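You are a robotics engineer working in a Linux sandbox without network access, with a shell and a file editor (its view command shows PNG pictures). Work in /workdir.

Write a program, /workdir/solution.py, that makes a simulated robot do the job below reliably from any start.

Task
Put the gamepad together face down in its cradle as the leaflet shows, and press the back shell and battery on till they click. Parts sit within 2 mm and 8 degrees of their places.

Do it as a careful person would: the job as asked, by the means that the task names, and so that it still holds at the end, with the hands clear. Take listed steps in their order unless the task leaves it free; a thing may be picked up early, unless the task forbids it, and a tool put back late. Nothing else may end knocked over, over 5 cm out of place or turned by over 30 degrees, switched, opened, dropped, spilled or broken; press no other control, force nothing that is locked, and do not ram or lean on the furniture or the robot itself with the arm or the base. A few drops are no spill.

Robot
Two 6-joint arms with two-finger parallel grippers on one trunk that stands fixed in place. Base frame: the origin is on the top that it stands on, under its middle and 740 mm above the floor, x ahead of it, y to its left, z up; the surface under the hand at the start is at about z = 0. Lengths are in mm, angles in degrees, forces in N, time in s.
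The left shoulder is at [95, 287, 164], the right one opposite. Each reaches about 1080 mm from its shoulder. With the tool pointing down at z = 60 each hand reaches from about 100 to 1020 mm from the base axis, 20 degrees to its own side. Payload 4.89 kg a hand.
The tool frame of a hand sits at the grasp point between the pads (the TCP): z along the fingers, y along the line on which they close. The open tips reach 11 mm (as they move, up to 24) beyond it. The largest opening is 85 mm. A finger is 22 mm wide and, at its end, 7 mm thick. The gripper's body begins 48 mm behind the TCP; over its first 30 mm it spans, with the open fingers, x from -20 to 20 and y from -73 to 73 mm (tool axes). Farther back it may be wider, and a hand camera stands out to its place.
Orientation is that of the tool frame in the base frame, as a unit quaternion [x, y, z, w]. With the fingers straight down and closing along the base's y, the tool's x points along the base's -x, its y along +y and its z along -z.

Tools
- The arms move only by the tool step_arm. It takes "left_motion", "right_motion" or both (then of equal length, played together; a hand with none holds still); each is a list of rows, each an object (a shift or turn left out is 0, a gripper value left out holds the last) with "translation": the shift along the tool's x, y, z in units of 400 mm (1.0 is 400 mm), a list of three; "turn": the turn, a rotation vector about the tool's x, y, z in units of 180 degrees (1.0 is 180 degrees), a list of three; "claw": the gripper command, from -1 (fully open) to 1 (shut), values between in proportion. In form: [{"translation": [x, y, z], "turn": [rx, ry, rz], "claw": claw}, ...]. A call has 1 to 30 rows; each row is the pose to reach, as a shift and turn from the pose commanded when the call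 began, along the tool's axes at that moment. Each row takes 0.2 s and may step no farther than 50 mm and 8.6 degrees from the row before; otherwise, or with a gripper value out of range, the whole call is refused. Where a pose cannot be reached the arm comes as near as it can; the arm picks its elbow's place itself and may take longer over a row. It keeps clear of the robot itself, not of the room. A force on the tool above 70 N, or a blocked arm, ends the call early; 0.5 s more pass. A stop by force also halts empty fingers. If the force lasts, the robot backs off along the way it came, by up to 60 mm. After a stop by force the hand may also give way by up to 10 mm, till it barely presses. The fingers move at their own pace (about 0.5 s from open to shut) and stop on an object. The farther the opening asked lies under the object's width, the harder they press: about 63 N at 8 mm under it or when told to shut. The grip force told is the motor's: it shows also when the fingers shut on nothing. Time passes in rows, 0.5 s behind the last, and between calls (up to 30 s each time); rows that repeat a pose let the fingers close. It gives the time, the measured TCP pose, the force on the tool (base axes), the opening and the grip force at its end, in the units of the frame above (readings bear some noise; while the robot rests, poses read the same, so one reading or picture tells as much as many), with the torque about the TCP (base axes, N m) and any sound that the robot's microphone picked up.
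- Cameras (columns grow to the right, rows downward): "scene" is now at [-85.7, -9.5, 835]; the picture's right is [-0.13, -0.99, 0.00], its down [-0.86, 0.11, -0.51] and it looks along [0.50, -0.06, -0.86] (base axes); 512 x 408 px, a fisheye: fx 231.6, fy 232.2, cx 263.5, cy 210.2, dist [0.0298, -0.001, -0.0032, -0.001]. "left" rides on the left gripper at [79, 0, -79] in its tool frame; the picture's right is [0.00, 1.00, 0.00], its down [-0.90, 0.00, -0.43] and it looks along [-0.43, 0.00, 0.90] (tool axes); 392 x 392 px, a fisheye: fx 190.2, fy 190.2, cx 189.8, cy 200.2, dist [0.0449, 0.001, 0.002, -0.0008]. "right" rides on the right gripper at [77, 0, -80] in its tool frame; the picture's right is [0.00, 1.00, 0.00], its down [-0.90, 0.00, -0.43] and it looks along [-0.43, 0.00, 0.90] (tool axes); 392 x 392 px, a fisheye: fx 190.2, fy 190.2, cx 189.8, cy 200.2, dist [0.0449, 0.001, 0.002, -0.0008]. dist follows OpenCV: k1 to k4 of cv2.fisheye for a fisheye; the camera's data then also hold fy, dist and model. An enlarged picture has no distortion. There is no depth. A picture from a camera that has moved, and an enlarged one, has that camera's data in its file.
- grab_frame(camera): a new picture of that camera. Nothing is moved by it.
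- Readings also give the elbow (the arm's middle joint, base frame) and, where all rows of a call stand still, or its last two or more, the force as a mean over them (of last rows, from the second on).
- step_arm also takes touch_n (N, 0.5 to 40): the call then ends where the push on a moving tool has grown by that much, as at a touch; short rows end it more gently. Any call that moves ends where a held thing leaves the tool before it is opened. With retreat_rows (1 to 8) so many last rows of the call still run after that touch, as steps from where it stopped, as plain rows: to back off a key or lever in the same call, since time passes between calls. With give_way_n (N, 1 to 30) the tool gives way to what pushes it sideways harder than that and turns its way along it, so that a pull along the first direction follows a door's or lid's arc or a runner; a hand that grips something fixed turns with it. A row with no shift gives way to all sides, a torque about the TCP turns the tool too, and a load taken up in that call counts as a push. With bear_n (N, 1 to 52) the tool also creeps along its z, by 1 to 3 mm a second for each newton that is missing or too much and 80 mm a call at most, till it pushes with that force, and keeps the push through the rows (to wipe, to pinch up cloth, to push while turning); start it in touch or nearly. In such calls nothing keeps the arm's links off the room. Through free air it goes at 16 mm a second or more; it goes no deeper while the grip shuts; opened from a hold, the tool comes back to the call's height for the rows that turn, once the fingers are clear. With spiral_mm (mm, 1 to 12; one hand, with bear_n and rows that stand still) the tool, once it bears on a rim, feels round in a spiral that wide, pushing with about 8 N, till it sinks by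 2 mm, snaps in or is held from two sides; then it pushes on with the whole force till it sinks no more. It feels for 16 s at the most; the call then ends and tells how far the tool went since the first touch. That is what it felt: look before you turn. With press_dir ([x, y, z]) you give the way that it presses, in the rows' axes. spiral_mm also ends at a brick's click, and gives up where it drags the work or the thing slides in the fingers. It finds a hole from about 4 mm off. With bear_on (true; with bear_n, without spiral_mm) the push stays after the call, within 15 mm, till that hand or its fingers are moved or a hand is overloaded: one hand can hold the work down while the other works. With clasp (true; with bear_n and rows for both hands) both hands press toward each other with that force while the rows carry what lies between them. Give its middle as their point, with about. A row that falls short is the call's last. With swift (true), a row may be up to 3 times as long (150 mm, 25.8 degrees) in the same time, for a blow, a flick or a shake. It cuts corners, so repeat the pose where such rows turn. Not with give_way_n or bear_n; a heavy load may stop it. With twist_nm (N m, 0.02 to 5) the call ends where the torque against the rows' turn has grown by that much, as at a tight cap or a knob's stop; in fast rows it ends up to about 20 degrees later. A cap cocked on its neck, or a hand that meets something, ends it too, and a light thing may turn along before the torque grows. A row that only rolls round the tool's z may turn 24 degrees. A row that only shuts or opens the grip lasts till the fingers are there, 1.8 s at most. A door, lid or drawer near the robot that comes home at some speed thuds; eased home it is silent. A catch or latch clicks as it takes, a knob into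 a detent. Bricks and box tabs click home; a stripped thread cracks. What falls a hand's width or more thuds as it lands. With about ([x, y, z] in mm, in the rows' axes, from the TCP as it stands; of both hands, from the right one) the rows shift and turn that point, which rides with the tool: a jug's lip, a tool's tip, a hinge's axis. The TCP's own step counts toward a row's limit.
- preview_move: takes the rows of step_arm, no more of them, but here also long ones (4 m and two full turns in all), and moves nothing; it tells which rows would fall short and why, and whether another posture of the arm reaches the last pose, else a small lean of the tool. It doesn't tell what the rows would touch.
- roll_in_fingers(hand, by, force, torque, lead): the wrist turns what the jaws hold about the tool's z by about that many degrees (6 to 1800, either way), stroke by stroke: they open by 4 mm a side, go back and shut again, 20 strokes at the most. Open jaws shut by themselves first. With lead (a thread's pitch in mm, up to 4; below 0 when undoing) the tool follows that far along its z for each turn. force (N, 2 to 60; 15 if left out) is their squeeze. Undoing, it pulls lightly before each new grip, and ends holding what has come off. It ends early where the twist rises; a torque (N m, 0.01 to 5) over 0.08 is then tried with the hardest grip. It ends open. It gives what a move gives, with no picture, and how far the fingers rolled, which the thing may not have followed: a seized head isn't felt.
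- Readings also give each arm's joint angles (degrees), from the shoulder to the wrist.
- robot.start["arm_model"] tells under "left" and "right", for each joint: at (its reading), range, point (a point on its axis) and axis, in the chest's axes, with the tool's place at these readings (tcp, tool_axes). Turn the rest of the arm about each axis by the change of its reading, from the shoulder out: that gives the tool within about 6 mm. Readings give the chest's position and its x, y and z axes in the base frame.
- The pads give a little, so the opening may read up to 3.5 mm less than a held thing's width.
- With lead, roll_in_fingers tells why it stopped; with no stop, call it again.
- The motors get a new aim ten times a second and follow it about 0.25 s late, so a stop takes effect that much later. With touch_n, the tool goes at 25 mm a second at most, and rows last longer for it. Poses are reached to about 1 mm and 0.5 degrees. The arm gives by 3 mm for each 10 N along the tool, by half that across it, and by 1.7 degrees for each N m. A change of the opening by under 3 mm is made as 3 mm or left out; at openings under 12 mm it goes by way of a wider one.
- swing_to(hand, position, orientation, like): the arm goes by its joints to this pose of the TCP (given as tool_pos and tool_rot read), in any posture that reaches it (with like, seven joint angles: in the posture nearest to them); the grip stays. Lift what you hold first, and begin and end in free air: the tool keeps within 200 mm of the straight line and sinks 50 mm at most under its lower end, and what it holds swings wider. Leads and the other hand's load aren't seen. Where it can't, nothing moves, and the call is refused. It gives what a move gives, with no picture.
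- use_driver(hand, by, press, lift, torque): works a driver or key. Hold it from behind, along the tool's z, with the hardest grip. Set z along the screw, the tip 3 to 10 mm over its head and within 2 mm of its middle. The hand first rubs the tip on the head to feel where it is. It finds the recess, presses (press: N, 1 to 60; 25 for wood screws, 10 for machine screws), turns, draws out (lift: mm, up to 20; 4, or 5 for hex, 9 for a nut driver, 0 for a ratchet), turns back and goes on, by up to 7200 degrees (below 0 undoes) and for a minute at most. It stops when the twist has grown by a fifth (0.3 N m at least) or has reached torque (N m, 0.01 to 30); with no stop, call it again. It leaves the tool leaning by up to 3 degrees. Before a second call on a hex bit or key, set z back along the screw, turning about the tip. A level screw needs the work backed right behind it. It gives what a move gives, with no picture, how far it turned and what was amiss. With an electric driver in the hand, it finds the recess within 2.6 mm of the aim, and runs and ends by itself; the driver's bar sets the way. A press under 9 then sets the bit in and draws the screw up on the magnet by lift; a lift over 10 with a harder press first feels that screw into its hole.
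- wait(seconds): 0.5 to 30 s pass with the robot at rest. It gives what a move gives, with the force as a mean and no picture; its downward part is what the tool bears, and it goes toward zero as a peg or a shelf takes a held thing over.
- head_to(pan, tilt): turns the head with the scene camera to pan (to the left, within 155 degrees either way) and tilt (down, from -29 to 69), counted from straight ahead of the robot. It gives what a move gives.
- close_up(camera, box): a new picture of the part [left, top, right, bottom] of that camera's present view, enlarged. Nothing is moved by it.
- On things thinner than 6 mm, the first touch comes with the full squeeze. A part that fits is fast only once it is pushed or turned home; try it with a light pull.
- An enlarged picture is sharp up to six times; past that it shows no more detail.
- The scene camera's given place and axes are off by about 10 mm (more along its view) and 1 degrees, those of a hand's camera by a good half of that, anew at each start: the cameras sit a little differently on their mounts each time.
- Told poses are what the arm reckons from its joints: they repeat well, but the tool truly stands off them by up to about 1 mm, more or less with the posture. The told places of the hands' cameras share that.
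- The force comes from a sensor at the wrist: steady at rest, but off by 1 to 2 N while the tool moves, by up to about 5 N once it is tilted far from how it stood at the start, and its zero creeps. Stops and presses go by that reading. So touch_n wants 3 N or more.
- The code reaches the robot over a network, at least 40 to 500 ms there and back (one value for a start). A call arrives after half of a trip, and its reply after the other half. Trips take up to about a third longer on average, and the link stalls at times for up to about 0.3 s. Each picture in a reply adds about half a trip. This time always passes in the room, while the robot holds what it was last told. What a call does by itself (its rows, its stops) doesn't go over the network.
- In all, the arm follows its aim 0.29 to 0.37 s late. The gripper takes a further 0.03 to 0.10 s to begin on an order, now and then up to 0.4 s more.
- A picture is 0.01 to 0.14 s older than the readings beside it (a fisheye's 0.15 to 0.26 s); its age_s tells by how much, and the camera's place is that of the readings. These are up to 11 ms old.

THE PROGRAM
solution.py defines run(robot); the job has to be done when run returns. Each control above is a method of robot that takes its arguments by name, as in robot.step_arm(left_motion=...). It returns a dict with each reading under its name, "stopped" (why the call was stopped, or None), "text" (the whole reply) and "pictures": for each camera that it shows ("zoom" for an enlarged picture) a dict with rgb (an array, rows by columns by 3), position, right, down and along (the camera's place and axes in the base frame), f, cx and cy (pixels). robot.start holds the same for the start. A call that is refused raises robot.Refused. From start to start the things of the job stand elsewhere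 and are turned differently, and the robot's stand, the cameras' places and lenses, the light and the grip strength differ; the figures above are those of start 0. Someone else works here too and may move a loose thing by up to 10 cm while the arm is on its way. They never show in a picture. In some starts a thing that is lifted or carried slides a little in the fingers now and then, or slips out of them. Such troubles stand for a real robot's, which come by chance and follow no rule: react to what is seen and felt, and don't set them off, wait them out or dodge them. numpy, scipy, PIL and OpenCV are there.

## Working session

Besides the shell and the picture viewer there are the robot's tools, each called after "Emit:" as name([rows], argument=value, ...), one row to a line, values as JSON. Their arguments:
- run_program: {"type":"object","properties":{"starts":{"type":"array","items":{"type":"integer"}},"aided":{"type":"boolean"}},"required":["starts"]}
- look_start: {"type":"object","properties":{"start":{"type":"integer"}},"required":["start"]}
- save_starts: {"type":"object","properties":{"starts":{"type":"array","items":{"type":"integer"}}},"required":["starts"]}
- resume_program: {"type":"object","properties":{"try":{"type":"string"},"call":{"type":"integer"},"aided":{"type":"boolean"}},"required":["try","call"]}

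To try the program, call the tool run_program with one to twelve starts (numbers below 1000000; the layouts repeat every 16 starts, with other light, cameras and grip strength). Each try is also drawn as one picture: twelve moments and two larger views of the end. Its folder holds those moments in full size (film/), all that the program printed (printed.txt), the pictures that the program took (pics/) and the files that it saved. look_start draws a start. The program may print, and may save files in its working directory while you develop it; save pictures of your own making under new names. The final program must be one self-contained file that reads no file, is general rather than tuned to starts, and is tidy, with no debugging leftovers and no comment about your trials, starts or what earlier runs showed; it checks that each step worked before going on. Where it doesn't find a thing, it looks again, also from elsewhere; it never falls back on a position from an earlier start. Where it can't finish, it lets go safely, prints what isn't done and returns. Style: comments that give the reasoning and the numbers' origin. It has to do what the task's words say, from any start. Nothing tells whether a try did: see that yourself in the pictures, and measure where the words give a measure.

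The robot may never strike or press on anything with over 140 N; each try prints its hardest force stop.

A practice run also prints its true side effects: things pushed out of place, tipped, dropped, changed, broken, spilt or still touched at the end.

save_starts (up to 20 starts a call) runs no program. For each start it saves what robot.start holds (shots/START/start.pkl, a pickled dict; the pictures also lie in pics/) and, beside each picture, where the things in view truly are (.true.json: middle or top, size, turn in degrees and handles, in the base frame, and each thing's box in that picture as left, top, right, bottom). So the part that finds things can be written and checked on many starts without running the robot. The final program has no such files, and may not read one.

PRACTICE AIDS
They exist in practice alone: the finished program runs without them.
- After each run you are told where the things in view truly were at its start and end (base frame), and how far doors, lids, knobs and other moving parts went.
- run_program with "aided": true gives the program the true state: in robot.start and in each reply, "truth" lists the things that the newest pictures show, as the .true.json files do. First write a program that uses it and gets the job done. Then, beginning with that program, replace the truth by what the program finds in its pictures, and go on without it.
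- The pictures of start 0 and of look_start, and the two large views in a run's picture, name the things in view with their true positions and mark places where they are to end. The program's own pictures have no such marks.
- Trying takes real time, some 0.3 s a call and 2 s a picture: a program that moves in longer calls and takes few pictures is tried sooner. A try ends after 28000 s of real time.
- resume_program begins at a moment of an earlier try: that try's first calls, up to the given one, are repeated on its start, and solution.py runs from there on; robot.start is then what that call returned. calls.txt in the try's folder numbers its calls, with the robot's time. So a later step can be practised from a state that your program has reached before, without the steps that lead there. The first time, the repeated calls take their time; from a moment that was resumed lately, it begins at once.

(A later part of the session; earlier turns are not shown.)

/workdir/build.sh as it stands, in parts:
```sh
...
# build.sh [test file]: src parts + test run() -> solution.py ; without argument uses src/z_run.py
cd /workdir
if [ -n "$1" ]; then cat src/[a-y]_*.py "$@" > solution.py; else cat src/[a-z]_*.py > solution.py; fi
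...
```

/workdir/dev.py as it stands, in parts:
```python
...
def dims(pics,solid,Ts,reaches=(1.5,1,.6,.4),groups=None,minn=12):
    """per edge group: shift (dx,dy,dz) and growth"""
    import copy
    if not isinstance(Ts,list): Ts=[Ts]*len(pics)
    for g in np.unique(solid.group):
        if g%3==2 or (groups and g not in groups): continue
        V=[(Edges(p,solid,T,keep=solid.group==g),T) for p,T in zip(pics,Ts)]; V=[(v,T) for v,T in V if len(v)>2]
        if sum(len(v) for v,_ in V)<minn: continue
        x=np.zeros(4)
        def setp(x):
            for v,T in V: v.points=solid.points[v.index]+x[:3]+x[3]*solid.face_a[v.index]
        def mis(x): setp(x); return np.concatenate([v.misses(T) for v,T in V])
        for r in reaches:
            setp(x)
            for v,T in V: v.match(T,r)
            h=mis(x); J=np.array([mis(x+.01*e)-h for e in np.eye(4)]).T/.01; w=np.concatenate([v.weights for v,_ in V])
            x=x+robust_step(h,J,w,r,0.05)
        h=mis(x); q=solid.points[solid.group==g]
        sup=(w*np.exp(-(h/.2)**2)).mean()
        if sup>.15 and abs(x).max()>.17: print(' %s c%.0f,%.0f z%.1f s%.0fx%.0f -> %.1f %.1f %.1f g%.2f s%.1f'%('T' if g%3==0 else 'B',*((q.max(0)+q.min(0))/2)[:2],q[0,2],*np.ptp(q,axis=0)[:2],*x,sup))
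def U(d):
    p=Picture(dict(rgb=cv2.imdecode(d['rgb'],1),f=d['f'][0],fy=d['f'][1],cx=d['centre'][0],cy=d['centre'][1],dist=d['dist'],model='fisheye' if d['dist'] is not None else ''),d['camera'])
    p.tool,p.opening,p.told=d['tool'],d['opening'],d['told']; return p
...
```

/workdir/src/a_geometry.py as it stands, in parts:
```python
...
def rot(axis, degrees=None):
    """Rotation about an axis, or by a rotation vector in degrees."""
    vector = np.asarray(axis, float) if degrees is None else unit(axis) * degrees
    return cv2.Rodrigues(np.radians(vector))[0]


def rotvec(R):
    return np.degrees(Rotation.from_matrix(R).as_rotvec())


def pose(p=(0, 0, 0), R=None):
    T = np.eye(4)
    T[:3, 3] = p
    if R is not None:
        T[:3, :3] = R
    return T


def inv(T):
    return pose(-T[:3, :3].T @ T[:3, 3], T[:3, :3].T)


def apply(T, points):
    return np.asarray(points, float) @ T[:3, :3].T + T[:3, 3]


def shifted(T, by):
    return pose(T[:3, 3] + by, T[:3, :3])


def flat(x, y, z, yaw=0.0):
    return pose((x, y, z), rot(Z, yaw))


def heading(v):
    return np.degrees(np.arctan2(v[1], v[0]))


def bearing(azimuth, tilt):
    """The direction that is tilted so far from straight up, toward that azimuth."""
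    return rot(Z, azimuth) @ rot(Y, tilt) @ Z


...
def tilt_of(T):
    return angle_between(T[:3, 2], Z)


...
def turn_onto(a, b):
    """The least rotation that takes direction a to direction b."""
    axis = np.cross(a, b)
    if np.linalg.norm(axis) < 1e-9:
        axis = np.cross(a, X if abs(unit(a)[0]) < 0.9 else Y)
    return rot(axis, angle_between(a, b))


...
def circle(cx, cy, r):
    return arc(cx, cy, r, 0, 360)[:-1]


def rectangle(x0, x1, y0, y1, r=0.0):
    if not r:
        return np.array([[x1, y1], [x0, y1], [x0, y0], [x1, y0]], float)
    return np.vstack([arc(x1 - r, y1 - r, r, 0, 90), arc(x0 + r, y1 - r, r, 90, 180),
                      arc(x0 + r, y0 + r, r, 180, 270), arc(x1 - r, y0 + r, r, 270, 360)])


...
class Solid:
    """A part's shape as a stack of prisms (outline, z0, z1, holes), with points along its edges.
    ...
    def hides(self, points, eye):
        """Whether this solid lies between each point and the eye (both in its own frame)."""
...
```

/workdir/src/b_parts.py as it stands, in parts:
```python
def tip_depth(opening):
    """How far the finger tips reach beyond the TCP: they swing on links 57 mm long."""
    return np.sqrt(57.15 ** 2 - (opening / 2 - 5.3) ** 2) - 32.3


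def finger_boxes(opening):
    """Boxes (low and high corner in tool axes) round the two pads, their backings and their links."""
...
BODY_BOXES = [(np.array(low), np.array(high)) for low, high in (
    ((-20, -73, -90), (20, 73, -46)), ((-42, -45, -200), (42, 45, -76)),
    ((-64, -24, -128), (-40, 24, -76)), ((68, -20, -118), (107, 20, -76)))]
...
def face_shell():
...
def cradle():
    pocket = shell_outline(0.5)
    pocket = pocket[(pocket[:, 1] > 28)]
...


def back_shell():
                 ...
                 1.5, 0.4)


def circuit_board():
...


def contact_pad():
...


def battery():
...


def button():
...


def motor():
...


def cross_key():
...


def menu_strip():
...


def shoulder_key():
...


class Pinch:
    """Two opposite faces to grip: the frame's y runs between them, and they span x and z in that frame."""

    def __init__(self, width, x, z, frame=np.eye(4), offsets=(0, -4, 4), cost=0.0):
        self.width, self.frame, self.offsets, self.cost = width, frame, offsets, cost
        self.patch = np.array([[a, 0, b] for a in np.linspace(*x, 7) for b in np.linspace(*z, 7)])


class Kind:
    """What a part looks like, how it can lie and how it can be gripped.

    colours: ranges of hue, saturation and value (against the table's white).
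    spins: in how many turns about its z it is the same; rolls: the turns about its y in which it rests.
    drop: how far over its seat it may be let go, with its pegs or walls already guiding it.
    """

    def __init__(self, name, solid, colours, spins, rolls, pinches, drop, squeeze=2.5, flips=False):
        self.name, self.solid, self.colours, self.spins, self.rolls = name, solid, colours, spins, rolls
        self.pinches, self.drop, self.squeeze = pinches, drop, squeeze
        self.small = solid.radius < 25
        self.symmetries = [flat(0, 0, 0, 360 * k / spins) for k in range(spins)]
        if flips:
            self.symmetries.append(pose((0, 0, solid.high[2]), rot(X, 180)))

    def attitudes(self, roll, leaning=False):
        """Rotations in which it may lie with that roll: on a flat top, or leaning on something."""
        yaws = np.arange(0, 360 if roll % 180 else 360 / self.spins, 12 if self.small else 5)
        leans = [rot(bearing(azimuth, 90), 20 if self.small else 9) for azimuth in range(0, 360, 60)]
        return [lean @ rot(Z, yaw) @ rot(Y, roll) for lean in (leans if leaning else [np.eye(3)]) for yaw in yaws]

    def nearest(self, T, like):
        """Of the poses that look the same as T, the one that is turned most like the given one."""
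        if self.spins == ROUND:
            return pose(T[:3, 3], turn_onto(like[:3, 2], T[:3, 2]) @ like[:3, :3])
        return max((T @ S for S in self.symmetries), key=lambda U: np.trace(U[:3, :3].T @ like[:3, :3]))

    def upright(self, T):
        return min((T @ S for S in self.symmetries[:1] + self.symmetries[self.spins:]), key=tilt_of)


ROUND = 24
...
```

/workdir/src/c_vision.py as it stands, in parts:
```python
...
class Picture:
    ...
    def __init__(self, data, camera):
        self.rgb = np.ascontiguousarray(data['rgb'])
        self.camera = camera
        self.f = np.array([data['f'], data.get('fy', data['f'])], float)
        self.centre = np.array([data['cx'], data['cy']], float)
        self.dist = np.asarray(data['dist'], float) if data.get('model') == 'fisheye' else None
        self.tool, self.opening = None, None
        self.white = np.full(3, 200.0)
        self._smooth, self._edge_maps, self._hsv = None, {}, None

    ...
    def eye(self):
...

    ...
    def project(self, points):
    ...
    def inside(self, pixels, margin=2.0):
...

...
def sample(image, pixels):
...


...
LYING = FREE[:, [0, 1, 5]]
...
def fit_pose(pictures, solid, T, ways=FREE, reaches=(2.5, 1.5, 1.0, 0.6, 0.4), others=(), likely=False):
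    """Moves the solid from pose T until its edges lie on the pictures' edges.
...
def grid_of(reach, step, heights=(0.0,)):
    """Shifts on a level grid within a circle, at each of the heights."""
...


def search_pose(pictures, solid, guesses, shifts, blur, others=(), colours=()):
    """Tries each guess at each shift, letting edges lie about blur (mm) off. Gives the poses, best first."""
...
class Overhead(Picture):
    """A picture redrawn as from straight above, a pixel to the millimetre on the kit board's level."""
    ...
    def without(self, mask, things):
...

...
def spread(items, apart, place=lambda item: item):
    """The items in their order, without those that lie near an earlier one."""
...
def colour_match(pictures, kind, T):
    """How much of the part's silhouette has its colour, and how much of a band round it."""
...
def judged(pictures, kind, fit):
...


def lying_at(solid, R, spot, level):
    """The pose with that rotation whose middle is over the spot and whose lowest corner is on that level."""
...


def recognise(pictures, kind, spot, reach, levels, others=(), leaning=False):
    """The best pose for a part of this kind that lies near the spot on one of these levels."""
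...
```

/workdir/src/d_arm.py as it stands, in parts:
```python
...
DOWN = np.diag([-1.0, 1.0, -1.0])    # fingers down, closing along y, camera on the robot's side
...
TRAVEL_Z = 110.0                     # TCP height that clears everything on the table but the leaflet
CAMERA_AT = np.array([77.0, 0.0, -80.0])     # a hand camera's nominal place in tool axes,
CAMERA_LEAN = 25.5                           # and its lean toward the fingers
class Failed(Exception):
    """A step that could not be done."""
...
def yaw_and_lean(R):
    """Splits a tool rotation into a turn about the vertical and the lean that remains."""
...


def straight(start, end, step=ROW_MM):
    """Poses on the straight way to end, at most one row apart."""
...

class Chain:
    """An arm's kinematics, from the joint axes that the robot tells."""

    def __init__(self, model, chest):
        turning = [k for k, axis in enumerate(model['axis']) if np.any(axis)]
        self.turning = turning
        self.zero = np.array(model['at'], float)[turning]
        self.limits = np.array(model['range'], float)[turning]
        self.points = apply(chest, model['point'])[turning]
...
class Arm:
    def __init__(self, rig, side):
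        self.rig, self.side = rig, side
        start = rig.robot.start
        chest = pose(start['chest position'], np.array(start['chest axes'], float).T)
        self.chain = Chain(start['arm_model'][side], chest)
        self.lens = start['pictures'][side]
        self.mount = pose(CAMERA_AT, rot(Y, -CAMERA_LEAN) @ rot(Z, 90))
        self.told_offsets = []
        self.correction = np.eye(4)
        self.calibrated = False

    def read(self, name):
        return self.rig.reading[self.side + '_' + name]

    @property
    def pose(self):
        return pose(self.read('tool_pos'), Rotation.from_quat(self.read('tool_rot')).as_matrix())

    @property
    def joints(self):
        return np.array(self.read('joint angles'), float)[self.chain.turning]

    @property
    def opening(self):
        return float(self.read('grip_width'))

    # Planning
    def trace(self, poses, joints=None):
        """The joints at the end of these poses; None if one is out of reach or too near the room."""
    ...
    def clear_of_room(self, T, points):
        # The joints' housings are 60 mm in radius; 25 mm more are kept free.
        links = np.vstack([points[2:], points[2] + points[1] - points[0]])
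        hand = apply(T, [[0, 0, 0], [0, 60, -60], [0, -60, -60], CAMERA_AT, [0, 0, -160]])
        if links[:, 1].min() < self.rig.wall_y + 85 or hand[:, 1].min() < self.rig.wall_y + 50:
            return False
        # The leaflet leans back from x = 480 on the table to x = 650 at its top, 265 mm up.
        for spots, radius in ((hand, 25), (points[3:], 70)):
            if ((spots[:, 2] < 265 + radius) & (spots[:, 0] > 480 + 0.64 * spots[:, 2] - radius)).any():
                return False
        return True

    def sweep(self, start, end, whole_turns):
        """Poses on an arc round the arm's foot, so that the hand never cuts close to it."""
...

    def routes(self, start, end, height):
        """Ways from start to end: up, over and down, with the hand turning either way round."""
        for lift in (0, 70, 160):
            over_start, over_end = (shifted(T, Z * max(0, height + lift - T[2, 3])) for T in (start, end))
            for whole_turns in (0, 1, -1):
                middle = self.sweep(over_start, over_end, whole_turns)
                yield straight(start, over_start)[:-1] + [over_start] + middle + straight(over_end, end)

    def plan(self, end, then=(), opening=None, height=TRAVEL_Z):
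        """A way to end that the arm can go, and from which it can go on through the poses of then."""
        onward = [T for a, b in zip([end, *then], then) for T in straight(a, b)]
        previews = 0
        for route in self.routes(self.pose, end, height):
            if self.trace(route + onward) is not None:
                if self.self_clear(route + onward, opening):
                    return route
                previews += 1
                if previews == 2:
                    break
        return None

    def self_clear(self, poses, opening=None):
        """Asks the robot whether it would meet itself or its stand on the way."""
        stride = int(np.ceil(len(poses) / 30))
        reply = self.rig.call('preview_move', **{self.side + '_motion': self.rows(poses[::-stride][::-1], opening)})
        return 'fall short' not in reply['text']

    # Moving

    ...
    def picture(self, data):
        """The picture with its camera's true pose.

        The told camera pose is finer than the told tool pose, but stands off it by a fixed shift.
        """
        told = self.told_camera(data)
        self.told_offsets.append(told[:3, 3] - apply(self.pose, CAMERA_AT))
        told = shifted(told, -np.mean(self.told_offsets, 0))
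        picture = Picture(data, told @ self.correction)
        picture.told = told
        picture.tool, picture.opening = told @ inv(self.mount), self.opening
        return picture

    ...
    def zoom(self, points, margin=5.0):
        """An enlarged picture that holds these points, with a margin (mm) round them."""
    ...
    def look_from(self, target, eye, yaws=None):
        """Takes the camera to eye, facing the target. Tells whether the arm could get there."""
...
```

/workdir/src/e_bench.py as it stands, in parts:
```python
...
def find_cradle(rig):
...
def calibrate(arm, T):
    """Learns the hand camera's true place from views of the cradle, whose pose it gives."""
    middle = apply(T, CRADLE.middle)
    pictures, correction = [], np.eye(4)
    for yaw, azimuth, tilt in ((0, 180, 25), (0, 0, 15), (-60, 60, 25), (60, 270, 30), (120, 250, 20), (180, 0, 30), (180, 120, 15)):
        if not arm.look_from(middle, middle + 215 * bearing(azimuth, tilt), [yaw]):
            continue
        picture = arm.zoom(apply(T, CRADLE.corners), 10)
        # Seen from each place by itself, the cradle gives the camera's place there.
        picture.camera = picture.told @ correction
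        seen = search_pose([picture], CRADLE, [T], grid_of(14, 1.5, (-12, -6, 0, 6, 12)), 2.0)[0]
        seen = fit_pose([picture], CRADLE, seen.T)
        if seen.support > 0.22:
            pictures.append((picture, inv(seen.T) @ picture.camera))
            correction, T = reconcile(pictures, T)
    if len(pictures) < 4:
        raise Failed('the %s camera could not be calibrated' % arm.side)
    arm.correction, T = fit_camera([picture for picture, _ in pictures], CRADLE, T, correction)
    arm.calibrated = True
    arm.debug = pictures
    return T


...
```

```bash
cd /workdir && python3 - <<'EOF'
s=open('/workdir/src/b_parts.py').read()
a=s.index('class Pinch')
s=s[:a]+'''class Pinch:
    """Two opposite faces to grip: the frame's y runs between them, and they span x and z in that frame.

    offsets: how far beside the pads' middle they may be held.
    """

    def __init__(self, width, x, z, frame=np.eye(4), offsets=(0, -2.5, 2.5, -5, 5, -7.5, 7.5), cost=0.0):
        self.width, self.frame, self.offsets, self.cost = width, frame, offsets, cost
        self.patch = np.array([[a, 0, b] for a in np.linspace(*x, 9) for b in np.linspace(*z, 9)])


class Kind:
    """What a part looks like, how it can lie, how it can be gripped and how it goes in.

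    colours: ranges of hue, saturation and value (against the table's white).
    spins: in how many turns about its z it is the same; flips: whether it is the same upside down.
    rolls: the turns about its y in which it rests.
    depths: how far the finger tips may reach past the top of the faces that they grip.
    entry: how far over its seat it first meets its hole, pins or walls.
    drop: how far over its seat it may be let go, with those already guiding it.
    squeeze: how far under its width the fingers are told to close.
    """

    def __init__(self, name, solid, colours, spins, rolls, pinches, depths, entry, drop, squeeze=2.5, flips=False):
        self.name, self.solid, self.colours, self.spins, self.rolls = name, solid, colours, spins, rolls
        self.pinches, self.depths, self.entry, self.drop, self.squeeze = pinches, depths, entry, drop, squeeze
        self.small = solid.radius < 25
        self.symmetries = [flat(0, 0, 0, 360 * k / spins) for k in range(spins)]
        if flips:
            self.symmetries.append(pose((0, 0, solid.high[2]), rot(X, 180)))

    def attitudes(self, roll, leaning=False):
        """Rotations in which it may lie with that roll: on a flat top, or leaning on something."""
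        yaws = np.arange(0, 360 if roll % 180 else 360 / self.spins, 12 if self.small else 5)
        leans = [rot(bearing(azimuth, 90), 20 if self.small else 9) for azimuth in range(0, 360, 60)]
        return [lean @ rot(Z, yaw) @ rot(Y, roll) for lean in (leans if leaning else [np.eye(3)]) for yaw in yaws]

    def nearest(self, T, like):
        """Of the poses that look the same as T, the one that is turned most like the given one."""
        if self.spins == ROUND:
            return pose(T[:3, 3], turn_onto(like[:3, 2], T[:3, 2]) @ like[:3, :3])
        return max((T @ S for S in self.symmetries), key=lambda U: np.trace(U[:3, :3].T @ like[:3, :3]))

    def upright(self, T):
        """Of the poses that look the same as T, the least tilted; a round part gets a level y."""
        if self.spins == ROUND:
            return pose(T[:3, 3], rot(Z, heading(T[:3, 2]) if tilt_of(T) > 5 else 0) @ rot(Y, tilt_of(T) * (tilt_of(T) > 5)))
        return min((T @ S for S in self.symmetries[:1] + self.symmetries[self.spins:]), key=tilt_of)


ROUND = 24
ACROSS = flat(0, 0, 0, 90)
PALE, DARK, GREEN = (0, 360, 0, 0.2, 0.55, 9), (0, 360, 0, 0.25, 0, 0.6), (105, 165, 0.1, 1, 0.05, 9)
BOARD_TOP = 10.0
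BOARD = Solid([(rectangle(-130, 130, -300, 300), 0, BOARD_TOP)], 10.0, 2.0)
CRADLE = cradle()
BUTTON = button()
BUTTONS = {colour: Kind(colour + ' button', BUTTON, [ranges], ROUND, (0, 80, 180), [Pinch(14, (0, 0), (8, 13))],
                        depths=(2.2, 3, 4, 5.5, 7), entry=8.0, drop=6.5)
           for colour, ranges in (('green', (112, 136, 0.5, 1, 0.15, 9)), ('white', PALE), ('orange', (12, 35, 0.45, 1, 0.2, 9)),
                                  ('blue', (205, 240, 0.4, 1, 0.12, 9)), ('pink', (300, 355, 0.12, 0.65, 0.2, 9)))}
STRIP = Kind('menu strip', menu_strip(), [(0, 360, 0, 0.22, 0.08, 0.8)], 2, (0, 62, 180),
             [Pinch(32, (-5.5, 5.5), (8.2, 11.8)), Pinch(12, (-10, 10), (8.2, 11.8), ACROSS, (0,), 2.0)],
             depths=(2.2, 3, 4, 6, 9), entry=7.9, drop=5.5)
CROSS = Kind('cross key', cross_key(), [DARK], 4, (0, 70, 174),
             [Pinch(29, (0, 0), (8, 11.5), flat(0, 0, 0, turn), (0, -3, 3, -6, 6), abs(turn) / 60) for turn in range(-30, 46, 15)],
             depths=(2.5, 3.2, 4, 6), entry=8.0, drop=5.5)
MOTOR = Kind('motor', motor(), [(30, 62, 0.45, 1, 0.12, 9), (0, 360, 0, 0.2, 0, 9)], ROUND, (0, 90, 180),
             [Pinch(15, (0, 0), (1, 13))], depths=(2.5, 3.5, 5, 7, 9), entry=5.5, drop=3.0)
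KEY = Kind('shoulder key', shoulder_key(), [(348, 12, 0.35, 1, 0.12, 9)], 1, (0, 90, 270),
           [Pinch(36, (-5.3, -1.1), (0.4, 9.6)), Pinch(11.5, (-10, 10), (0.4, 9.6), ACROSS, (0,), 1.0),
            Pinch(10, (-5, 5), (-10, 10), pose((0, 0, 5), rot(X, 90)), (0,), 3.0)],
           depths=(2.5, 3.2, 4, 6), entry=7.7, drop=3.5, flips=True)
PAD = Kind('contact pad', contact_pad(), [(0, 360, 0, 0.2, 0.45, 9)], 4, (0, 180),
           [Pinch(42, (0, 0), (0, 2.5), flat(0, 0, 0, turn), (0, -3, 3, -6, 6), abs(turn) / 30) for turn in range(-20, 21, 10)],
           depths=(1.8, 2.5, 3.3), entry=4.1, drop=3.0)
CIRCUIT = Kind('circuit board', circuit_board(), [(255, 295, 0.35, 1, 0.15, 9)], 1, (0,),
               [Pinch(40, (-3, 3), (0, 1.6), flat(0, y, 0, 90), (0,), abs(y) / 30) for y in (0, -18, 18)],
               depths=(2.8, 3.5, 4.5), entry=5.0, drop=2.5)
FACE = Kind('face shell', face_shell(), [PALE], 1, (0,), [Pinch(56, (-3, 3), (0, 10), flat(11, 0, 0, 90), (0,))],
            depths=(5.5, 7), entry=6.0, drop=1.0, squeeze=5.0)
BACK = Kind('back shell', back_shell(), [PALE], 1, (0,), [Pinch(56, (-3, 3), (0, 14), flat(11, 0, 0, 90), (0,))],
            depths=(7, 10), entry=4.0, drop=4.0, squeeze=5.0)
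BATTERY = Kind('battery', battery(), [DARK], 2, (0, 90),
               [Pinch(32, (-5, 5), (1, 12.6), ACROSS, (0, -7, 7)), Pinch(56, (-5, 5), (1, 12.6), offsets=(0,), cost=2.0)],
               depths=(5, 7), entry=4.0, drop=2.5, squeeze=5.0)
'''
open('/workdir/src/b_parts.py','w').write(s)

s=open('/workdir/src/d_arm.py').read()
a=s.index('    def routes'); b=s.index('    def self_clear')
s=s[:a]+'''    def routes(self, start, end, height):
        """Ways from start to end: up, over and down, with the hand turning either way round.

        Beside the robot's pole the hand has no room to turn, so there it may first go straight out ahead.
        """
        detours = (False, True) if min(start[0, 3], end[0, 3]) < POLE_ROOM else (False,)
        for lift in (0, 70, 160):
            over_start, over_end = (shifted(T, Z * max(0, height + lift - T[2, 3])) for T in (start, end))
            for detour in detours:
                out, back = (shifted(T, X * detour * max(0, POLE_ROOM - T[0, 3])) for T in (over_start, over_end))
                for whole_turns in (0, 1, -1):
                    yield (through(start, over_start, out) + self.sweep(out, back, whole_turns)
                           + through(back, over_end, end))

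    def plan(self, end, then=(), opening=None, height=TRAVEL_Z):
        """A way to end that the arm can go, and from which it can go on through the poses of then."""
        onward = through(end, *then)
        previews = 0
        for route in self.routes(self.pose, end, height):
            if all(clear_of_pole(T, 0) for T in route) and self.trace(route + onward) is not None:
                if self.self_clear(route + onward, opening):
                    return route
                previews += 1
                if previews == 3:
                    break
        return None

'''+s[b:]
s=s.replace('''class Chain:''','''def through(*poses):
    """The rows from the first pose through the others."""
    return [T for a, b in zip(poses, poses[1:]) if not np.allclose(a, b, atol=1e-3) for T in straight(a, b)]


def clear_of_pole(T, margin):
    """Whether the hand's corners keep off the robot's pole, which is 30 mm in radius over its foot."""
    corners = apply(T, [[0, 0, 0], [0, 60, -60], [0, -60, -60], [100, 0, -95], [-60, 0, -100], [0, 0, -160]])
    return np.linalg.norm(corners[:, :2], axis=1).min() > 45 + margin


class Chain:''')
s=s.replace("CAMERA_AT = ","POLE_ROOM = 230.0                    # from this x on, the hand can turn without meeting the robot's pole\nCAMERA_AT = ",1)
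s=s.replace("        self.calibrated = False\n","        self.white = np.full(3, 200.0)\n")
s=s.replace("        picture.told = told\n","        picture.told, picture.white = told, self.white\n")
s=s.replace('''        if links[:, 1].min() < self.rig.wall_y + 85 or''','''        if points[2:, 2].min() < 100 or links[:, 1].min() < self.rig.wall_y + 85 or''')
s=s.replace('''    def read(self, name):''','''    @property
    def force(self):
        return np.array(self.read('force'), float)

    def read(self, name):''')
open('/workdir/src/d_arm.py','w').write(s)

s=open('/workdir/src/e_bench.py').read()
s=s.replace('''    arm.calibrated = True
    arm.debug = pictures
''','')
s+='''

def table_white(pictures):
    """The colour that the camera gives to the pale table and shells: the brighter of the greyish pixels."""
    pixels = np.vstack([picture.rgb.reshape(-1, 3) for picture in pictures]).astype(float)
    pixels = pixels[(pixels.max(1) < 250) & (pixels.min(1) > 0.6 * pixels.max(1))]
    return np.median(pixels[pixels.sum(1) >= np.percentile(pixels.sum(1), 60)], 0)


class Terrain:
    """The heights of the things round a place."""

    CELL, HALF = 0.5, 180.0

    def __init__(self, centre, things):
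        self.low = np.asarray(centre[:2]) - self.HALF
        self.height = np.zeros((int(2 * self.HALF / self.CELL),) * 2, np.float32)
        slices = []
        for solid, T in things:
            for outline, z0, z1, holes in solid.prisms:
                for z in [z1] if tilt_of(T) < 3 else np.linspace(z0, z1, int(z1 - z0) + 2):
                    slices.append([apply(T, np.c_[contour, np.full(len(contour), z)]) for contour in [outline, *holes]])
        for contours in sorted(slices, key=lambda contours: contours[0][:, 2].max()):
            cells = [np.round((c[:, 1::-1] - self.low[::-1]) / self.CELL * 8).astype(np.int32) for c in contours]
            cv2.fillPoly(self.height, cells, float(contours[0][:, 2].max()), shift=3)

    def cells(self, points):
        cells = np.clip((points[..., :2] - self.low) / self.CELL + 0.5, 0, len(self.height) - 1).astype(np.int32)
        return cells[..., 0], cells[..., 1]

    def at(self, points):
        return self.height[self.cells(points)]

    def raised(self, points):
        """A copy in which the ground reaches up to these points."""
        other = copy.copy(self)
        other.height = self.height.copy()
        np.maximum.at(other.height, self.cells(points), points[:, 2])
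        return other

    def widened(self, margin):
        other = copy.copy(self)
        size = 2 * int(round(margin / self.CELL)) + 1
        other.height = cv2.dilate(self.height, cv2.getStructuringElement(cv2.MORPH_ELLIPSE, (size, size)))
        return other

    def gaps(self, poses, points):
        """For each pose, how far these points of the posed thing stay over the ground."""
        world = points @ np.swapaxes(poses[:, :3, :3], 1, 2) + poses[:, None, :3, 3]
        return (world[..., 2] - self.at(world)).min(1)


class Sighting:
    """A part's pose, and points in the things that stand round it."""

    def __init__(self, T, clutter):
        self.T, self.clutter = T, clutter


class Bench:
    """What stands where, and the search for the parts."""

    # The middles of the survey's views from the kit board's middle, and the sides from which they
    # are first taken: the board's edges then hide nothing that lies against them.
    SURVEY = ((25, -220, 90), (25, 10, 180), (25, 240, 90), (-225, 240, 270), (-225, 10, 90), (-225, -220, 90))
    POLE = Solid([(circle(0, 0, 46), 0, 60), (circle(0, 0, 32), 60, 500)], 20.0, 5.0)
    FOOT = Solid([(circle(0, 0, 90), 0, 25), (circle(0, 0, 68), 25, 240)], 20.0, 5.0)

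    def __init__(self, rig):
        self.arm = rig.right
        rough = find_cradle(rig)
        rig.wall_y = rough[1, 3] - 630    # the side wall stands 330 mm from the kit board's end
        self.cradle = calibrate(self.arm, rough)
        self.board = self.cradle @ flat(65, 0, -self.cradle[2, 3])
        self.posts = [(self.POLE, np.eye(4))] + [(self.FOOT, pose(arm.chain.base)) for arm in (rig.left, rig.right)]
        self.shell = self.cradle @ flat(0, 0, 13)    # the face shell's pose, on the cradle's ledge
        self.fitted = []                             # solids in the gamepad so far, in the face shell's frame
        self.surveys, self.views, self.vacated, self.leads = 0, [], [], {}

    def gamepad(self):
        return [(solid, self.shell @ T) for solid, T in self.fitted]

    def things(self):
        return [(BOARD, self.board), (CRADLE, self.cradle)] + self.posts + self.gamepad()

    def near(self, point, reach=60.0):
        """The known things that may hide something at this point."""
        return [(solid, T) for solid, T in self.things()
                if np.linalg.norm(apply(T, solid.middle) - point) < solid.radius + reach]

    def in_sight(self, eye, target):
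        ring = target + np.c_[circle(0, 0, 10)[::6], np.zeros(6)]
        return not any(solid.hides(apply(inv(T), ring), apply(inv(T), eye)).any() for solid, T in self.posts)

    def survey(self):
        """Looks over the whole work place, each time from other sides."""
        shots = []
        for x, y, side in self.SURVEY:
            centre = apply(self.board, [x, y, 5])
            sides = [side + 120 * self.surveys + turn for turn in (0, 180, 90, 270)]
            if any(self.arm.look_from(centre, centre + 340 * bearing(side, 22)) for side in sides):
                shots.append((self.arm.zoom(centre + np.c_[rectangle(-130, 130, -130, 130), np.zeros(4)]), centre))
        if not self.surveys:
            self.arm.white[:] = table_white([picture for picture, _ in shots[:3]])
        self.views = [Overhead(picture, centre, 150, self.board) for picture, centre in shots]
        self.surveys += 1
        self.vacated, self.leads = [], {}

    def likely_spots(self, kind):
        """Where the survey shows something like this part, the most like it first."""
        # At first the cradle is passed over; later a part may have fallen into it.
        known = self.posts + self.vacated + ([(CRADLE, self.cradle)] + self.gamepad() if self.surveys < 3 else self.gamepad()[1:])
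        blur, fits = (2.0 if kind.small else 3.5), []
        for view in self.views:
            for spot in view.spots(kind, known):
                x, y, _ = apply(inv(self.board), [*spot, 0])
                if x < 170 and abs(y) < 365:
                    level = BOARD_TOP * (abs(x) < 130 and abs(y) < 300) + (0 if kind.small else 5)
                    guesses = [lying_at(kind.solid, R, spot, level) for roll in kind.rolls for R in kind.attitudes(roll)]
                    shifts = grid_of(14 if kind.small else 35, blur)
                    rough = search_pose([view.source], kind.solid, guesses, shifts, blur, colours=kind.colours)[0]
                    fit = fit_pose([view.source], kind.solid, rough.T, LYING, (3.0, 2.0, 1.0, 0.6))
                    fits.append(judged([view.source], kind, fit))
        fits.sort(key=lambda fit: -fit.score)
        return spread([apply(fit.T, kind.solid.middle) for fit in fits], 14)

    def find(self, kind, last_seen=None):
        """Finds a loose part of this kind: where it was last seen, else by the survey, else by new ones."""
        sighting = self.examine(kind, last_seen) if last_seen is not None else None
        for tries in (3, 5, 8, 8):
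            if sighting:
                break
            if tries > 3 or not self.views:
                self.survey()
            if kind not in self.leads:
                self.leads[kind] = self.likely_spots(kind)
            leads = self.leads[kind]
            while leads and tries and not sighting:
                spot = leads.pop(0)
                if all(np.linalg.norm((apply(T, solid.middle) - spot)[:2]) > 10 for solid, T in self.vacated):
                    sighting, tries = self.examine(kind, spot), tries - 1
        if not sighting:
            raise Failed('the %s is not to be found' % kind.name)
        self.vacated.append((kind.solid, sighting.T))
        return sighting

    def look_round(self, spot, distance, margin):
        """Pictures of the spot from three sides."""
        inward = heading(apply(self.board, [-20, -50, 0]) - spot)
        pictures = []
        for side in (-80, 0, 80, 180, 130, -130, 40, -40):
            eyes = [spot + distance * bearing(inward + side, tilt) for tilt in (32, 15)]
            if any(self.in_sight(eye, spot) and self.arm.look_from(spot, eye) for eye in eyes):
                pictures.append(self.arm.zoom(spot, margin))
                if len(pictures) == 3:
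                    break
        return pictures

    def examine(self, kind, spot):
        """Looks closely whether a loose part of this kind lies at the spot."""
        radius = kind.solid.radius
        pictures = self.look_round(spot, 195 if kind.small else 260, radius + 28)
        if len(pictures) < 2:
            return None
        heights = Terrain(spot, self.things()).at(spot + grid_of(radius + 12, 2)).round()
        levels, counts = np.unique(heights[heights < 50], return_counts=True)
        levels = list(levels[counts > 0.04 * len(heights)][:4]) or [0.0]
        uneven = len(levels) > 1
        # The large parts are laid out on bars and posts, 6 to 10 mm high.
        levels += [] if kind.small else [max(levels) + 8]
        others = self.near(spot)
        fits = [recognise(pictures, kind, spot, 14, levels, others, leaning) for leaning in (False, True)[:1 + uneven]]
        fit = max(fits, key=lambda fit: fit.score)
        note('examine', kind.name, spot.round(), '->', shown(fit.T), 'support %.2f inside %.2f score %.2f' % (fit.support, fit.inside, fit.score))
        if not self.convincing(pictures, kind, fit, others):
            return None
        T = kind.upright(fit.T)
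        return Sighting(T, self.clutter(pictures, kind, T))

    def convincing(self, pictures, kind, fit, others):
        """Whether the fit shows a loose part of this kind, and not one that is much like it."""
        middle = apply(fit.T, kind.solid.middle)
        if fit.support < 0.24 or fit.inside < 0.3:
            return False
        if any(solid is kind.solid and np.linalg.norm(apply(T, solid.middle) - middle) < 5 for solid, T in self.gamepad()):
            return False
        if kind.solid is BUTTON and any(colour_match(pictures, other, fit.T)[0] > fit.inside for other in BUTTONS.values()):
            return False
        rivals = {MOTOR: [BUTTONS['white']], BUTTONS['white']: [MOTOR], STRIP: [MOTOR]}.get(kind, [])
        level = apply(fit.T, kind.solid.corners)[:, 2].min()
        return all(recognise(pictures, rival, middle, 8, [level], others).support < fit.support for rival in rivals)

    def clutter(self, pictures, kind, T):
        """Points round a part at which every picture shows something other than the ground or the part."""
        middle = apply(T, kind.solid.middle)
        reach = int(kind.solid.radius + 35)
        ground = BOARD_TOP * (np.abs(apply(inv(self.board), middle)[:2]) < [130, 300]).all()
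        points = middle * [1, 1, 0] + grid_of(reach, 1, ground + np.array([4, 9, 14, 19]))
        filled, empty = np.zeros(len(points), int), np.zeros(len(points), bool)
        for picture in pictures:
            view = Overhead(picture, middle, reach + 15, self.board)
            pixels = view.project(points)
            telling = sample(view.without(view.shown, [(kind.solid, T)]).astype(np.uint8), pixels[:, None])[:, 0] > 0
            foreign = sample(view.foreign.astype(np.uint8), pixels[:, None])[:, 0] > 0
            filled += telling & foreign
            empty |= telling & ~foreign
        return points[(filled >= 2) & ~empty] + 2 * Z

    def free_spots(self, origin):
        """Places on the kit board with room to set a part down, those near the origin first."""
        spots = apply(self.board, [[x, y, BOARD_TOP] for x in range(-90, 91, 15) for y in range(-90, 256, 15)])
        room = np.full(len(spots), np.inf)
        for view in self.views:
            taken = view.odd & view.shown
            pixels = view.project(spots)
            away = sample(cv2.distanceTransform((~taken).astype(np.uint8), cv2.DIST_L2, 3), pixels[:, None])[:, 0]
            room = np.where(view.inside(pixels), np.minimum(room, away), room)
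        merit = np.minimum(np.nan_to_num(room, posinf=0), 50) - 0.03 * np.linalg.norm(spots - origin, axis=1)
        return spread(spots[np.argsort(-merit)], 35)[:4]
'''
open('/workdir/src/e_bench.py','w').write(s)
s=open('/workdir/src/a_geometry.py').read()
s="import copy\n\n"+s
open('/workdir/src/a_geometry.py','w').write(s)
EOF
cat > src/f_grasp.py <<'EOF'


# ---------------------------------------------------------------------------
# Choosing a grip that suits both where a part lies and where it is to go
# ---------------------------------------------------------------------------

PICK_GAPE = 7.0      # how much wider than the part the fingers come down on it,
RELEASE_GAPE = 3.5   # and how much wider they open in the shell, where there is little room
STANDOFF = 40.0      # from this far back along the fingers the hand looks once more and goes in
MAX_LEAN = 58.0      # beyond this lean the hand's back would meet the table


def box_skin(low, high, spacing):
    axes = [np.linspace(a, b, int(np.ceil((b - a) / spacing)) + 1) for a, b in zip(low, high)]
    points = np.stack(np.meshgrid(*axes), -1).reshape(-1, 3)
    return points[((points == low) | (points == high)).any(1)]


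@functools.lru_cache(maxsize=None)
def hand_skin(narrow, wide):
    """Points on the hand while its opening goes from narrow to wide: dense on the finger tips."""
    points = [box_skin(low, high, 14) for low, high in BODY_BOXES]
    for opening in (narrow, wide):
        for low, high in finger_boxes(opening):
            points.append(box_skin(low, high, 7))
            if high[2] > 0:
                points.append(box_skin(np.r_[low[:2], high[2] - 4], high, 2))
    return np.vstack(points)


class Grasp:
    """A way to hold a part: the tool's pose in the part's frame."""

    def __init__(self, T, width, cost):
        self.T, self.width, self.cost = T, width, cost


def grasps_of(kind, angles):
    """Grips at each of the part's pinches, with the hand turned by these angles about the line of closing."""
    sides = (0, 180) if kind.spins % 2 else (0,)
    for pinch, angle, side in itertools.product(kind.pinches, angles, sides):
        R = rot(Y, angle) @ rot(Z, side) @ DOWN
        patch, tip = pinch.patch @ R, tip_depth(pinch.width - 1)
        for depth, offset in itertools.product(kind.depths, pinch.offsets):
            origin = np.array([patch[:, 0].mean() + offset, 0, patch[:, 2].min() + depth - tip])
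            spots = patch - origin
            held = spots[(np.abs(spots[:, 0]) < 10) & (spots[:, 2] <= tip)]
            if len(held) < 9 or np.ptp(held, axis=0).max() < 1.5:
                continue
            # A deep hold in the pads' middle is the surest.
            cost = pinch.cost + 9 / min(depth, 7) + 0.015 * offset ** 2 + 0.2 * (1 - len(held) / len(patch))
            yield Grasp(pinch.frame @ pose(R @ origin, R), pinch.width, cost)


def leans(poses):
    return np.degrees(np.arccos(np.clip(-poses[:, 2, 2], -1, 1)))


class Goal:
    """Poses that a part may be put in, the ground there, and how far over it the part may be let go."""

    def __init__(self, poses, terrain, drop):
        self.poses, self.drop = np.array(poses), drop
        self.tight, self.roomy = terrain.widened(0.5), terrain.widened(1.5)

    def lifts(self, tools, width, ground=None):
        """How far over these poses the tool has to stay for the opening fingers to touch nothing."""
        return np.maximum(0.5 - (ground or self.tight).gaps(tools, hand_skin(width, width + RELEASE_GAPE)), 0)

    def options(self, grasp):
        """The tool's poses that put the part there in this grip, with their costs, the cheapest first."""
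        tools = self.poses @ grasp.T
        tools = tools[leans(tools) < MAX_LEAN]
        if len(tools):
            tools = tools[self.lifts(tools, grasp.width) <= self.drop]
        if not len(tools):
            return []
        costs = 0.07 * leans(tools) + sum(0.25 * np.minimum(self.lifts(tools, grasp.width, ground), 8)
                                          for ground in (self.tight, self.roomy))
        return [(costs[k], tools[k]) for k in np.argsort(costs)]


class Transfer:
    """A grip with the tool's poses for taking the part and for putting it down."""

    def __init__(self, cost, grasp, take, puts):
        self.cost, self.grasp, self.take, self.puts = cost, grasp, take, puts


def transfers(kind, sighting, terrain, goal, present):
    """The ways to bring the part to the goal in one grip, the best first."""
    places = np.array([sighting.T @ S for S in kind.symmetries])
    hard, soft = terrain.widened(1.5), terrain.raised(sighting.clutter).widened(3.0)
    level = tilt_of(sighting.T) < 5 and all(min(tilt_of(T), 180 - tilt_of(T)) < 5 for T in goal.poses)
    found = []
    for grasp in grasps_of(kind, (0, -8, 8, -16, 16, -26, 26) if level else range(-180, 180, 10)):
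        tools = places @ grasp.T
        # The line of closing has to be near level for both fingers to clear the ground.
        tools = tools[(leans(tools) < MAX_LEAN) & (np.abs(tools[:, 2, 1]) < 0.6)]
        skin = hand_skin(grasp.width, grasp.width + PICK_GAPE)
        puts = goal.options(grasp) if len(tools) else []
        if not puts:
            continue
        tools = tools[hard.gaps(tools, skin) > 1.0]
        for tool, gap in zip(tools, soft.gaps(tools, skin) if len(tools) else ()):
            turn = np.linalg.norm(rotvec(tool[:3, :3] @ present[:3, :3].T))
            cost = grasp.cost + puts[0][0] + 0.04 * leans(tool[None])[0] + np.clip(2 - gap, 0, 5) + turn / 600
            found.append(Transfer(cost, grasp, tool, [T for _, T in puts]))
    return sorted(found, key=lambda transfer: transfer.cost)
EOF
sed -i 's/^import copy$/import copy\nimport functools\nimport itertools/' src/a_geometry.py
cat > src/aa_debug.py <<'EOF'


import time as _time
_T0 = _time.time()
def note(*a): print('[%4d]' % (_time.time() - _T0), *a, flush=True)
def shown(T): return '%s y%.1f t%.1f' % (np.round(T[:3, 3], 2).tolist(), heading(T[:3, 0]), tilt_of(T))
EOF
sed -i "s/\[a-y\]_\*/[a-y]*_*/" dev.py build.sh; sed -i "s/\[a-z\]_\*/[a-z]*_*/" build.sh; sed -i 's/^cd \/workdir/cd \/workdir; export LC_ALL=C/' build.sh; cat build.sh
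cat > t12.py <<'EOF'
from dev import *
cr=flat(255,0,10); shell=cr@flat(0,0,13); board=cr@flat(65,0,-10)
SEATS=[(BUTTONS['green'],flat(6,60.5,-2.6)),(BUTTONS['white'],flat(18,0,-2.6)),(BUTTONS['orange'],flat(18.5,48,-2.6)),(BUTTONS['blue'],flat(6,35.5,-2.6)),(BUTTONS['pink'],flat(-6.5,48,-2.6)),
 (STRIP,flat(-3,0,-2.5)),(CROSS,flat(6,-48,-2.6)),(MOTOR,flat(-26.3,52.8,2.5)),(MOTOR,flat(-26.3,-52.8,2.5)),(KEY,flat(37,39.75,2.5)),(KEY,flat(37,-39.75,2.5)),
 (PAD,flat(6,48,10.4)),(PAD,flat(6,-48,10.4)),(CIRCUIT,flat(8,0,15)),(BACK,flat(0,0,10.2)),(BATTERY,flat(12,0,24.2))]
things=[(BOARD,board),(CRADLE,cr)]
for kind,seat in [(FACE,np.eye(4))]+SEATS:
    t0=time.time(); Q=shell@seat
    goal=Goal([Q@S for S in kind.symmetries],Terrain(Q[:3,3],things),kind.drop)
    P=flat(350,200,10 if kind.small else 19,20)
    tr=transfers(kind,Sighting(P,np.zeros((0,3))),Terrain(P[:3,3],things),goal,pose((0,0,0),DOWN))
    print(kind.name,len(tr),'%.1fs'%(time.time()-t0))
    for t in spread(tr[:300],0.1,lambda t:t.grasp.T[:3,3])[:2]:
        put=t.puts[0]; tip=apply(put,[0,0,tip_depth(t.grasp.width)])-Q[:3,3]
        print('    cost %.1f w %d tip'%(t.cost,t.grasp.width),tip,'below top %.1f'%(kind.solid.high[2]-tip[2]),'yaw %.0f lean %.0f'%(yaw_and_lean(put[:3,:3])[0],leans(put[None])[0]),'lift %.1f roomy %.1f'%(goal.lifts(put[None],t.grasp.width)[0],goal.lifts(put[None],t.grasp.width,goal.roomy)[0]))
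    things.append((kind.solid,Q))
EOF
python3 t12.py
```

```text
#!/bin/bash
# build.sh [test file]: src parts + test run() -> solution.py ; without argument uses src/z_run.py
cd /workdir; export LC_ALL=C
if [ -n "$1" ]; then cat src/[a-y]*_*.py "$@" > solution.py; else cat src/[a-z]*_*.py > solution.py; fi
python3 -m py_compile solution.py
face shell 24 0.1s
    cost 1.5 w 56 tip [11.    0.    3.21] below top 16.8 yaw -90 lean 0 lift 0.0 roomy 0.0
    cost 1.8 w 56 tip [11.    0.    4.71] below top 15.3 yaw -90 lean 0 lift 0.0 roomy 0.0
green button 1656 1.6s
    cost 7.3 w 14 tip [ 2.46  0.66 10.34] below top 2.7 yaw 15 lean 8 lift 6.3 roomy 6.6
    cost 7.3 w 14 tip [ 2.46  0.66 10.34] below top 2.7 yaw -165 lean 8 lift 6.3 roomy 6.6
white button 1560 1.5s
    cost 7.3 w 14 tip [ 0.    0.   10.81] below top 2.2 yaw 90 lean 0 lift 6.2 roomy 6.2
    cost 7.4 w 14 tip [ 0.    2.5  10.81] below top 2.2 yaw 90 lean 0 lift 6.2 roomy 6.2
orange button 4224 2.8s
    cost 3.7 w 14 tip [ 1.29 -4.83  9.01] below top 4.0 yaw -75 lean 0 lift 2.1 roomy 2.1
    cost 3.7 w 14 tip [ 1.29 -4.83  9.01] below top 4.0 yaw 105 lean 0 lift 2.1 roomy 2.1
blue button 4848 2.9s
    cost 4.2 w 14 tip [-7.5   0.    7.51] below top 5.5 yaw 180 lean 0 lift 1.0 roomy 5.9
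    cost 4.2 w 14 tip [-7.5   0.    7.51] below top 5.5 yaw 0 lean 0 lift 1.0 roomy 5.9
pink button 2976 2.2s
    cost 4.5 w 14 tip [0.   0.   9.01] below top 4.0 yaw 90 lean 0 lift 4.5 roomy 4.5
    cost 4.6 w 14 tip [0.   0.   7.51] below top 5.5 yaw 90 lean 0 lift 6.0 roomy 6.0
menu strip 320 0.4s
    cost 4.1 w 32 tip [2.5  0.   7.89] below top 4.1 yaw 0 lean 0 lift 3.2 roomy 3.6
    cost 4.1 w 32 tip [ 2.5  -0.    7.89] below top 4.1 yaw 180 lean 0 lift 3.2 roomy 3.6
cross key 120 0.6s
    cost 4.8 w 29 tip [0.   0.   5.58] below top 7.2 yaw 90 lean 0 lift 5.2 roomy 12.0
    cost 5.1 w 29 tip [0.   0.   7.58] below top 5.2 yaw 90 lean 0 lift 3.2 roomy 10.0
motor 2688 2.1s
    cost 2.0 w 15 tip [0.   0.   8.02] below top 10.0 yaw 0 lean 0 lift 0.2 roomy 0.2
    cost 2.1 w 15 tip [-2.5   0.    8.02] below top 10.0 yaw 180 lean 0 lift 0.2 roomy 0.2
motor 2928 2.3s
    cost 2.0 w 15 tip [0.   0.   8.02] below top 10.0 yaw 0 lean 0 lift 0.2 roomy 0.2
    cost 2.1 w 15 tip [2.5  0.   8.02] below top 10.0 yaw 0 lean 0 lift 0.2 roomy 0.2
shoulder key 148 0.3s
    cost 3.7 w 36 tip [-0.7   0.    5.71] below top 4.2 yaw 0 lean 0 lift 2.5 roomy 2.5
    cost 3.9 w 36 tip [-0.7   0.    6.51] below top 3.4 yaw 0 lean 0 lift 1.7 roomy 1.7
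shoulder key 148 0.3s
    cost 3.7 w 36 tip [-0.7   0.    5.71] below top 4.2 yaw 0 lean 0 lift 2.5 roomy 2.5
    cost 3.9 w 36 tip [-0.7   0.    6.51] below top 3.4 yaw 0 lean 0 lift 1.7 roomy 1.7
contact pad 0 0.4s
contact pad 0 0.4s
circuit board 98 0.1s
    cost 3.1 w 40 tip [  0.   -18.    -2.77] below top 7.8 yaw -90 lean 0 lift 0.7 roomy 0.7
    cost 3.1 w 40 tip [ 0.   18.   -2.77] below top 7.8 yaw -90 lean 0 lift 0.7 roomy 0.7
back shell 28 0.1s
    cost 1.5 w 56 tip [11.    0.    4.21] below top 13.8 yaw -90 lean 0 lift 0.0 roomy 0.0
    cost 1.5 w 56 tip [11.    0.    7.21] below top 10.8 yaw -90 lean 0 lift 0.0 roomy 0.0
battery 100 0.1s
    cost 1.5 w 32 tip [0.   0.   5.69] below top 7.7 yaw 90 lean 0 lift 0.0 roomy 0.0
    cost 2.0 w 32 tip [0.   0.   7.69] below top 5.7 yaw 90 lean 0 lift 0.0 roomy 0.0
```

```bash
cd /workdir && cat > t13.py <<'EOF'
exec(open('t12.py').read().split('for kind,seat in')[0])
things+=[(FACE.solid,shell)]+[(k.solid,shell@s) for k,s in SEATS[:11]]
for kind,seat in SEATS[11:13]:
    Q=shell@seat; goal=Goal([Q@S for S in kind.symmetries],Terrain(Q[:3,3],things),9)
    out=[]
    for turn in range(-45,46,5):
        row=[]
        for off in (-8,-6,-3,0,3,6,8):
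            tools=np.array([Q@flat(0,0,0,turn+a)@pose((off,0,tip_depth(41)),DOWN) for a in (0,90)])
            row.append(goal.lifts(tools,42))
        print(turn,np.array(row).T.ravel().round(1))
    print()
EOF
python3 t13.py | head -20
```

```text
-45 [ 5.5  4.5  4.5  4.5  4.5  4.5  4.5 10.5 10.5 10.5  4.5  4.5  4.5  4.5]
-40 [ 4.5  4.5  4.5  4.5  4.5  4.5  4.5 10.5 10.5 10.5 10.5  4.5  4.5  4.5]
-35 [ 4.5  4.5  4.5  4.5  4.5  4.5  4.5 10.5 10.5 10.5 10.5  9.9  4.5  4.5]
-30 [ 4.5  4.5  4.5  4.5  4.5  4.5  4.5 10.5 10.5 10.5 10.5 10.5  5.5  4.5]
-25 [ 4.5  4.5  4.5  4.5  4.5  4.5  4.5 10.5 10.5 10.5 10.5 10.5 10.5  9.9]
-20 [ 4.   4.   4.   4.   4.   4.   5.  10.5 10.5 10.5 10.5 10.5 10.5 10.5]
-15 [ 4.   4.   4.   4.   4.   5.  10.  10.5 10.5 10.5 10.5 10.5 10.5 10.5]
-10 [ 4.   4.   4.   4.   5.  10.  10.  10.5 10.5 10.5 10.5 10.5 10.5 10.5]
-5 [ 4.   4.   4.   4.4  9.4  9.4  9.4 10.5 10.5 10.5 10.5 10.5 10.5 10.5]
0 [ 4.   4.   4.   4.4  4.4  4.4  4.4 10.5 10.5 10.5 10.5 10.5 10.5 10.5]
5 [ 4.   4.   4.4  4.4  4.4  4.4  4.4 10.5 10.5 10.5 10.5 10.5 10.5 10.5]
10 [ 0.2  4.   4.   4.   4.   4.   4.   5.5 10.5 10.5 10.5 10.5 10.5 10.5]
15 [ 0.2  4.   4.   4.   4.   4.   4.   2.4  5.5 10.5 10.5 10.5 10.5 10.5]
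20 [ 4.   4.   4.   4.   4.   4.   4.   2.4  2.4  5.5 10.5 10.5 10.5 10.5]
25 [ 4.5  4.5  4.5  4.5  4.5  4.5  4.5  4.5  4.5  4.5  5.5 10.5 10.5 10.5]
30 [10.5  4.5  4.5  4.5  4.5  4.5  4.5  4.5  4.5  4.5  4.5 10.5 10.5 10.5]
35 [10.5 10.5  4.5  4.5  4.5  4.5  4.5  4.5  4.5  4.5  4.5  4.5 10.5 10.5]
40 [10.5 10.5  5.5  4.5  4.5  4.5  4.5  4.5  4.5  4.5  4.5  4.5  5.5 10.5]
45 [10.5 10.5 10.5  4.5  4.5  4.5  4.5  4.5  4.5  4.5  4.5  4.5  4.5  5.5]
```

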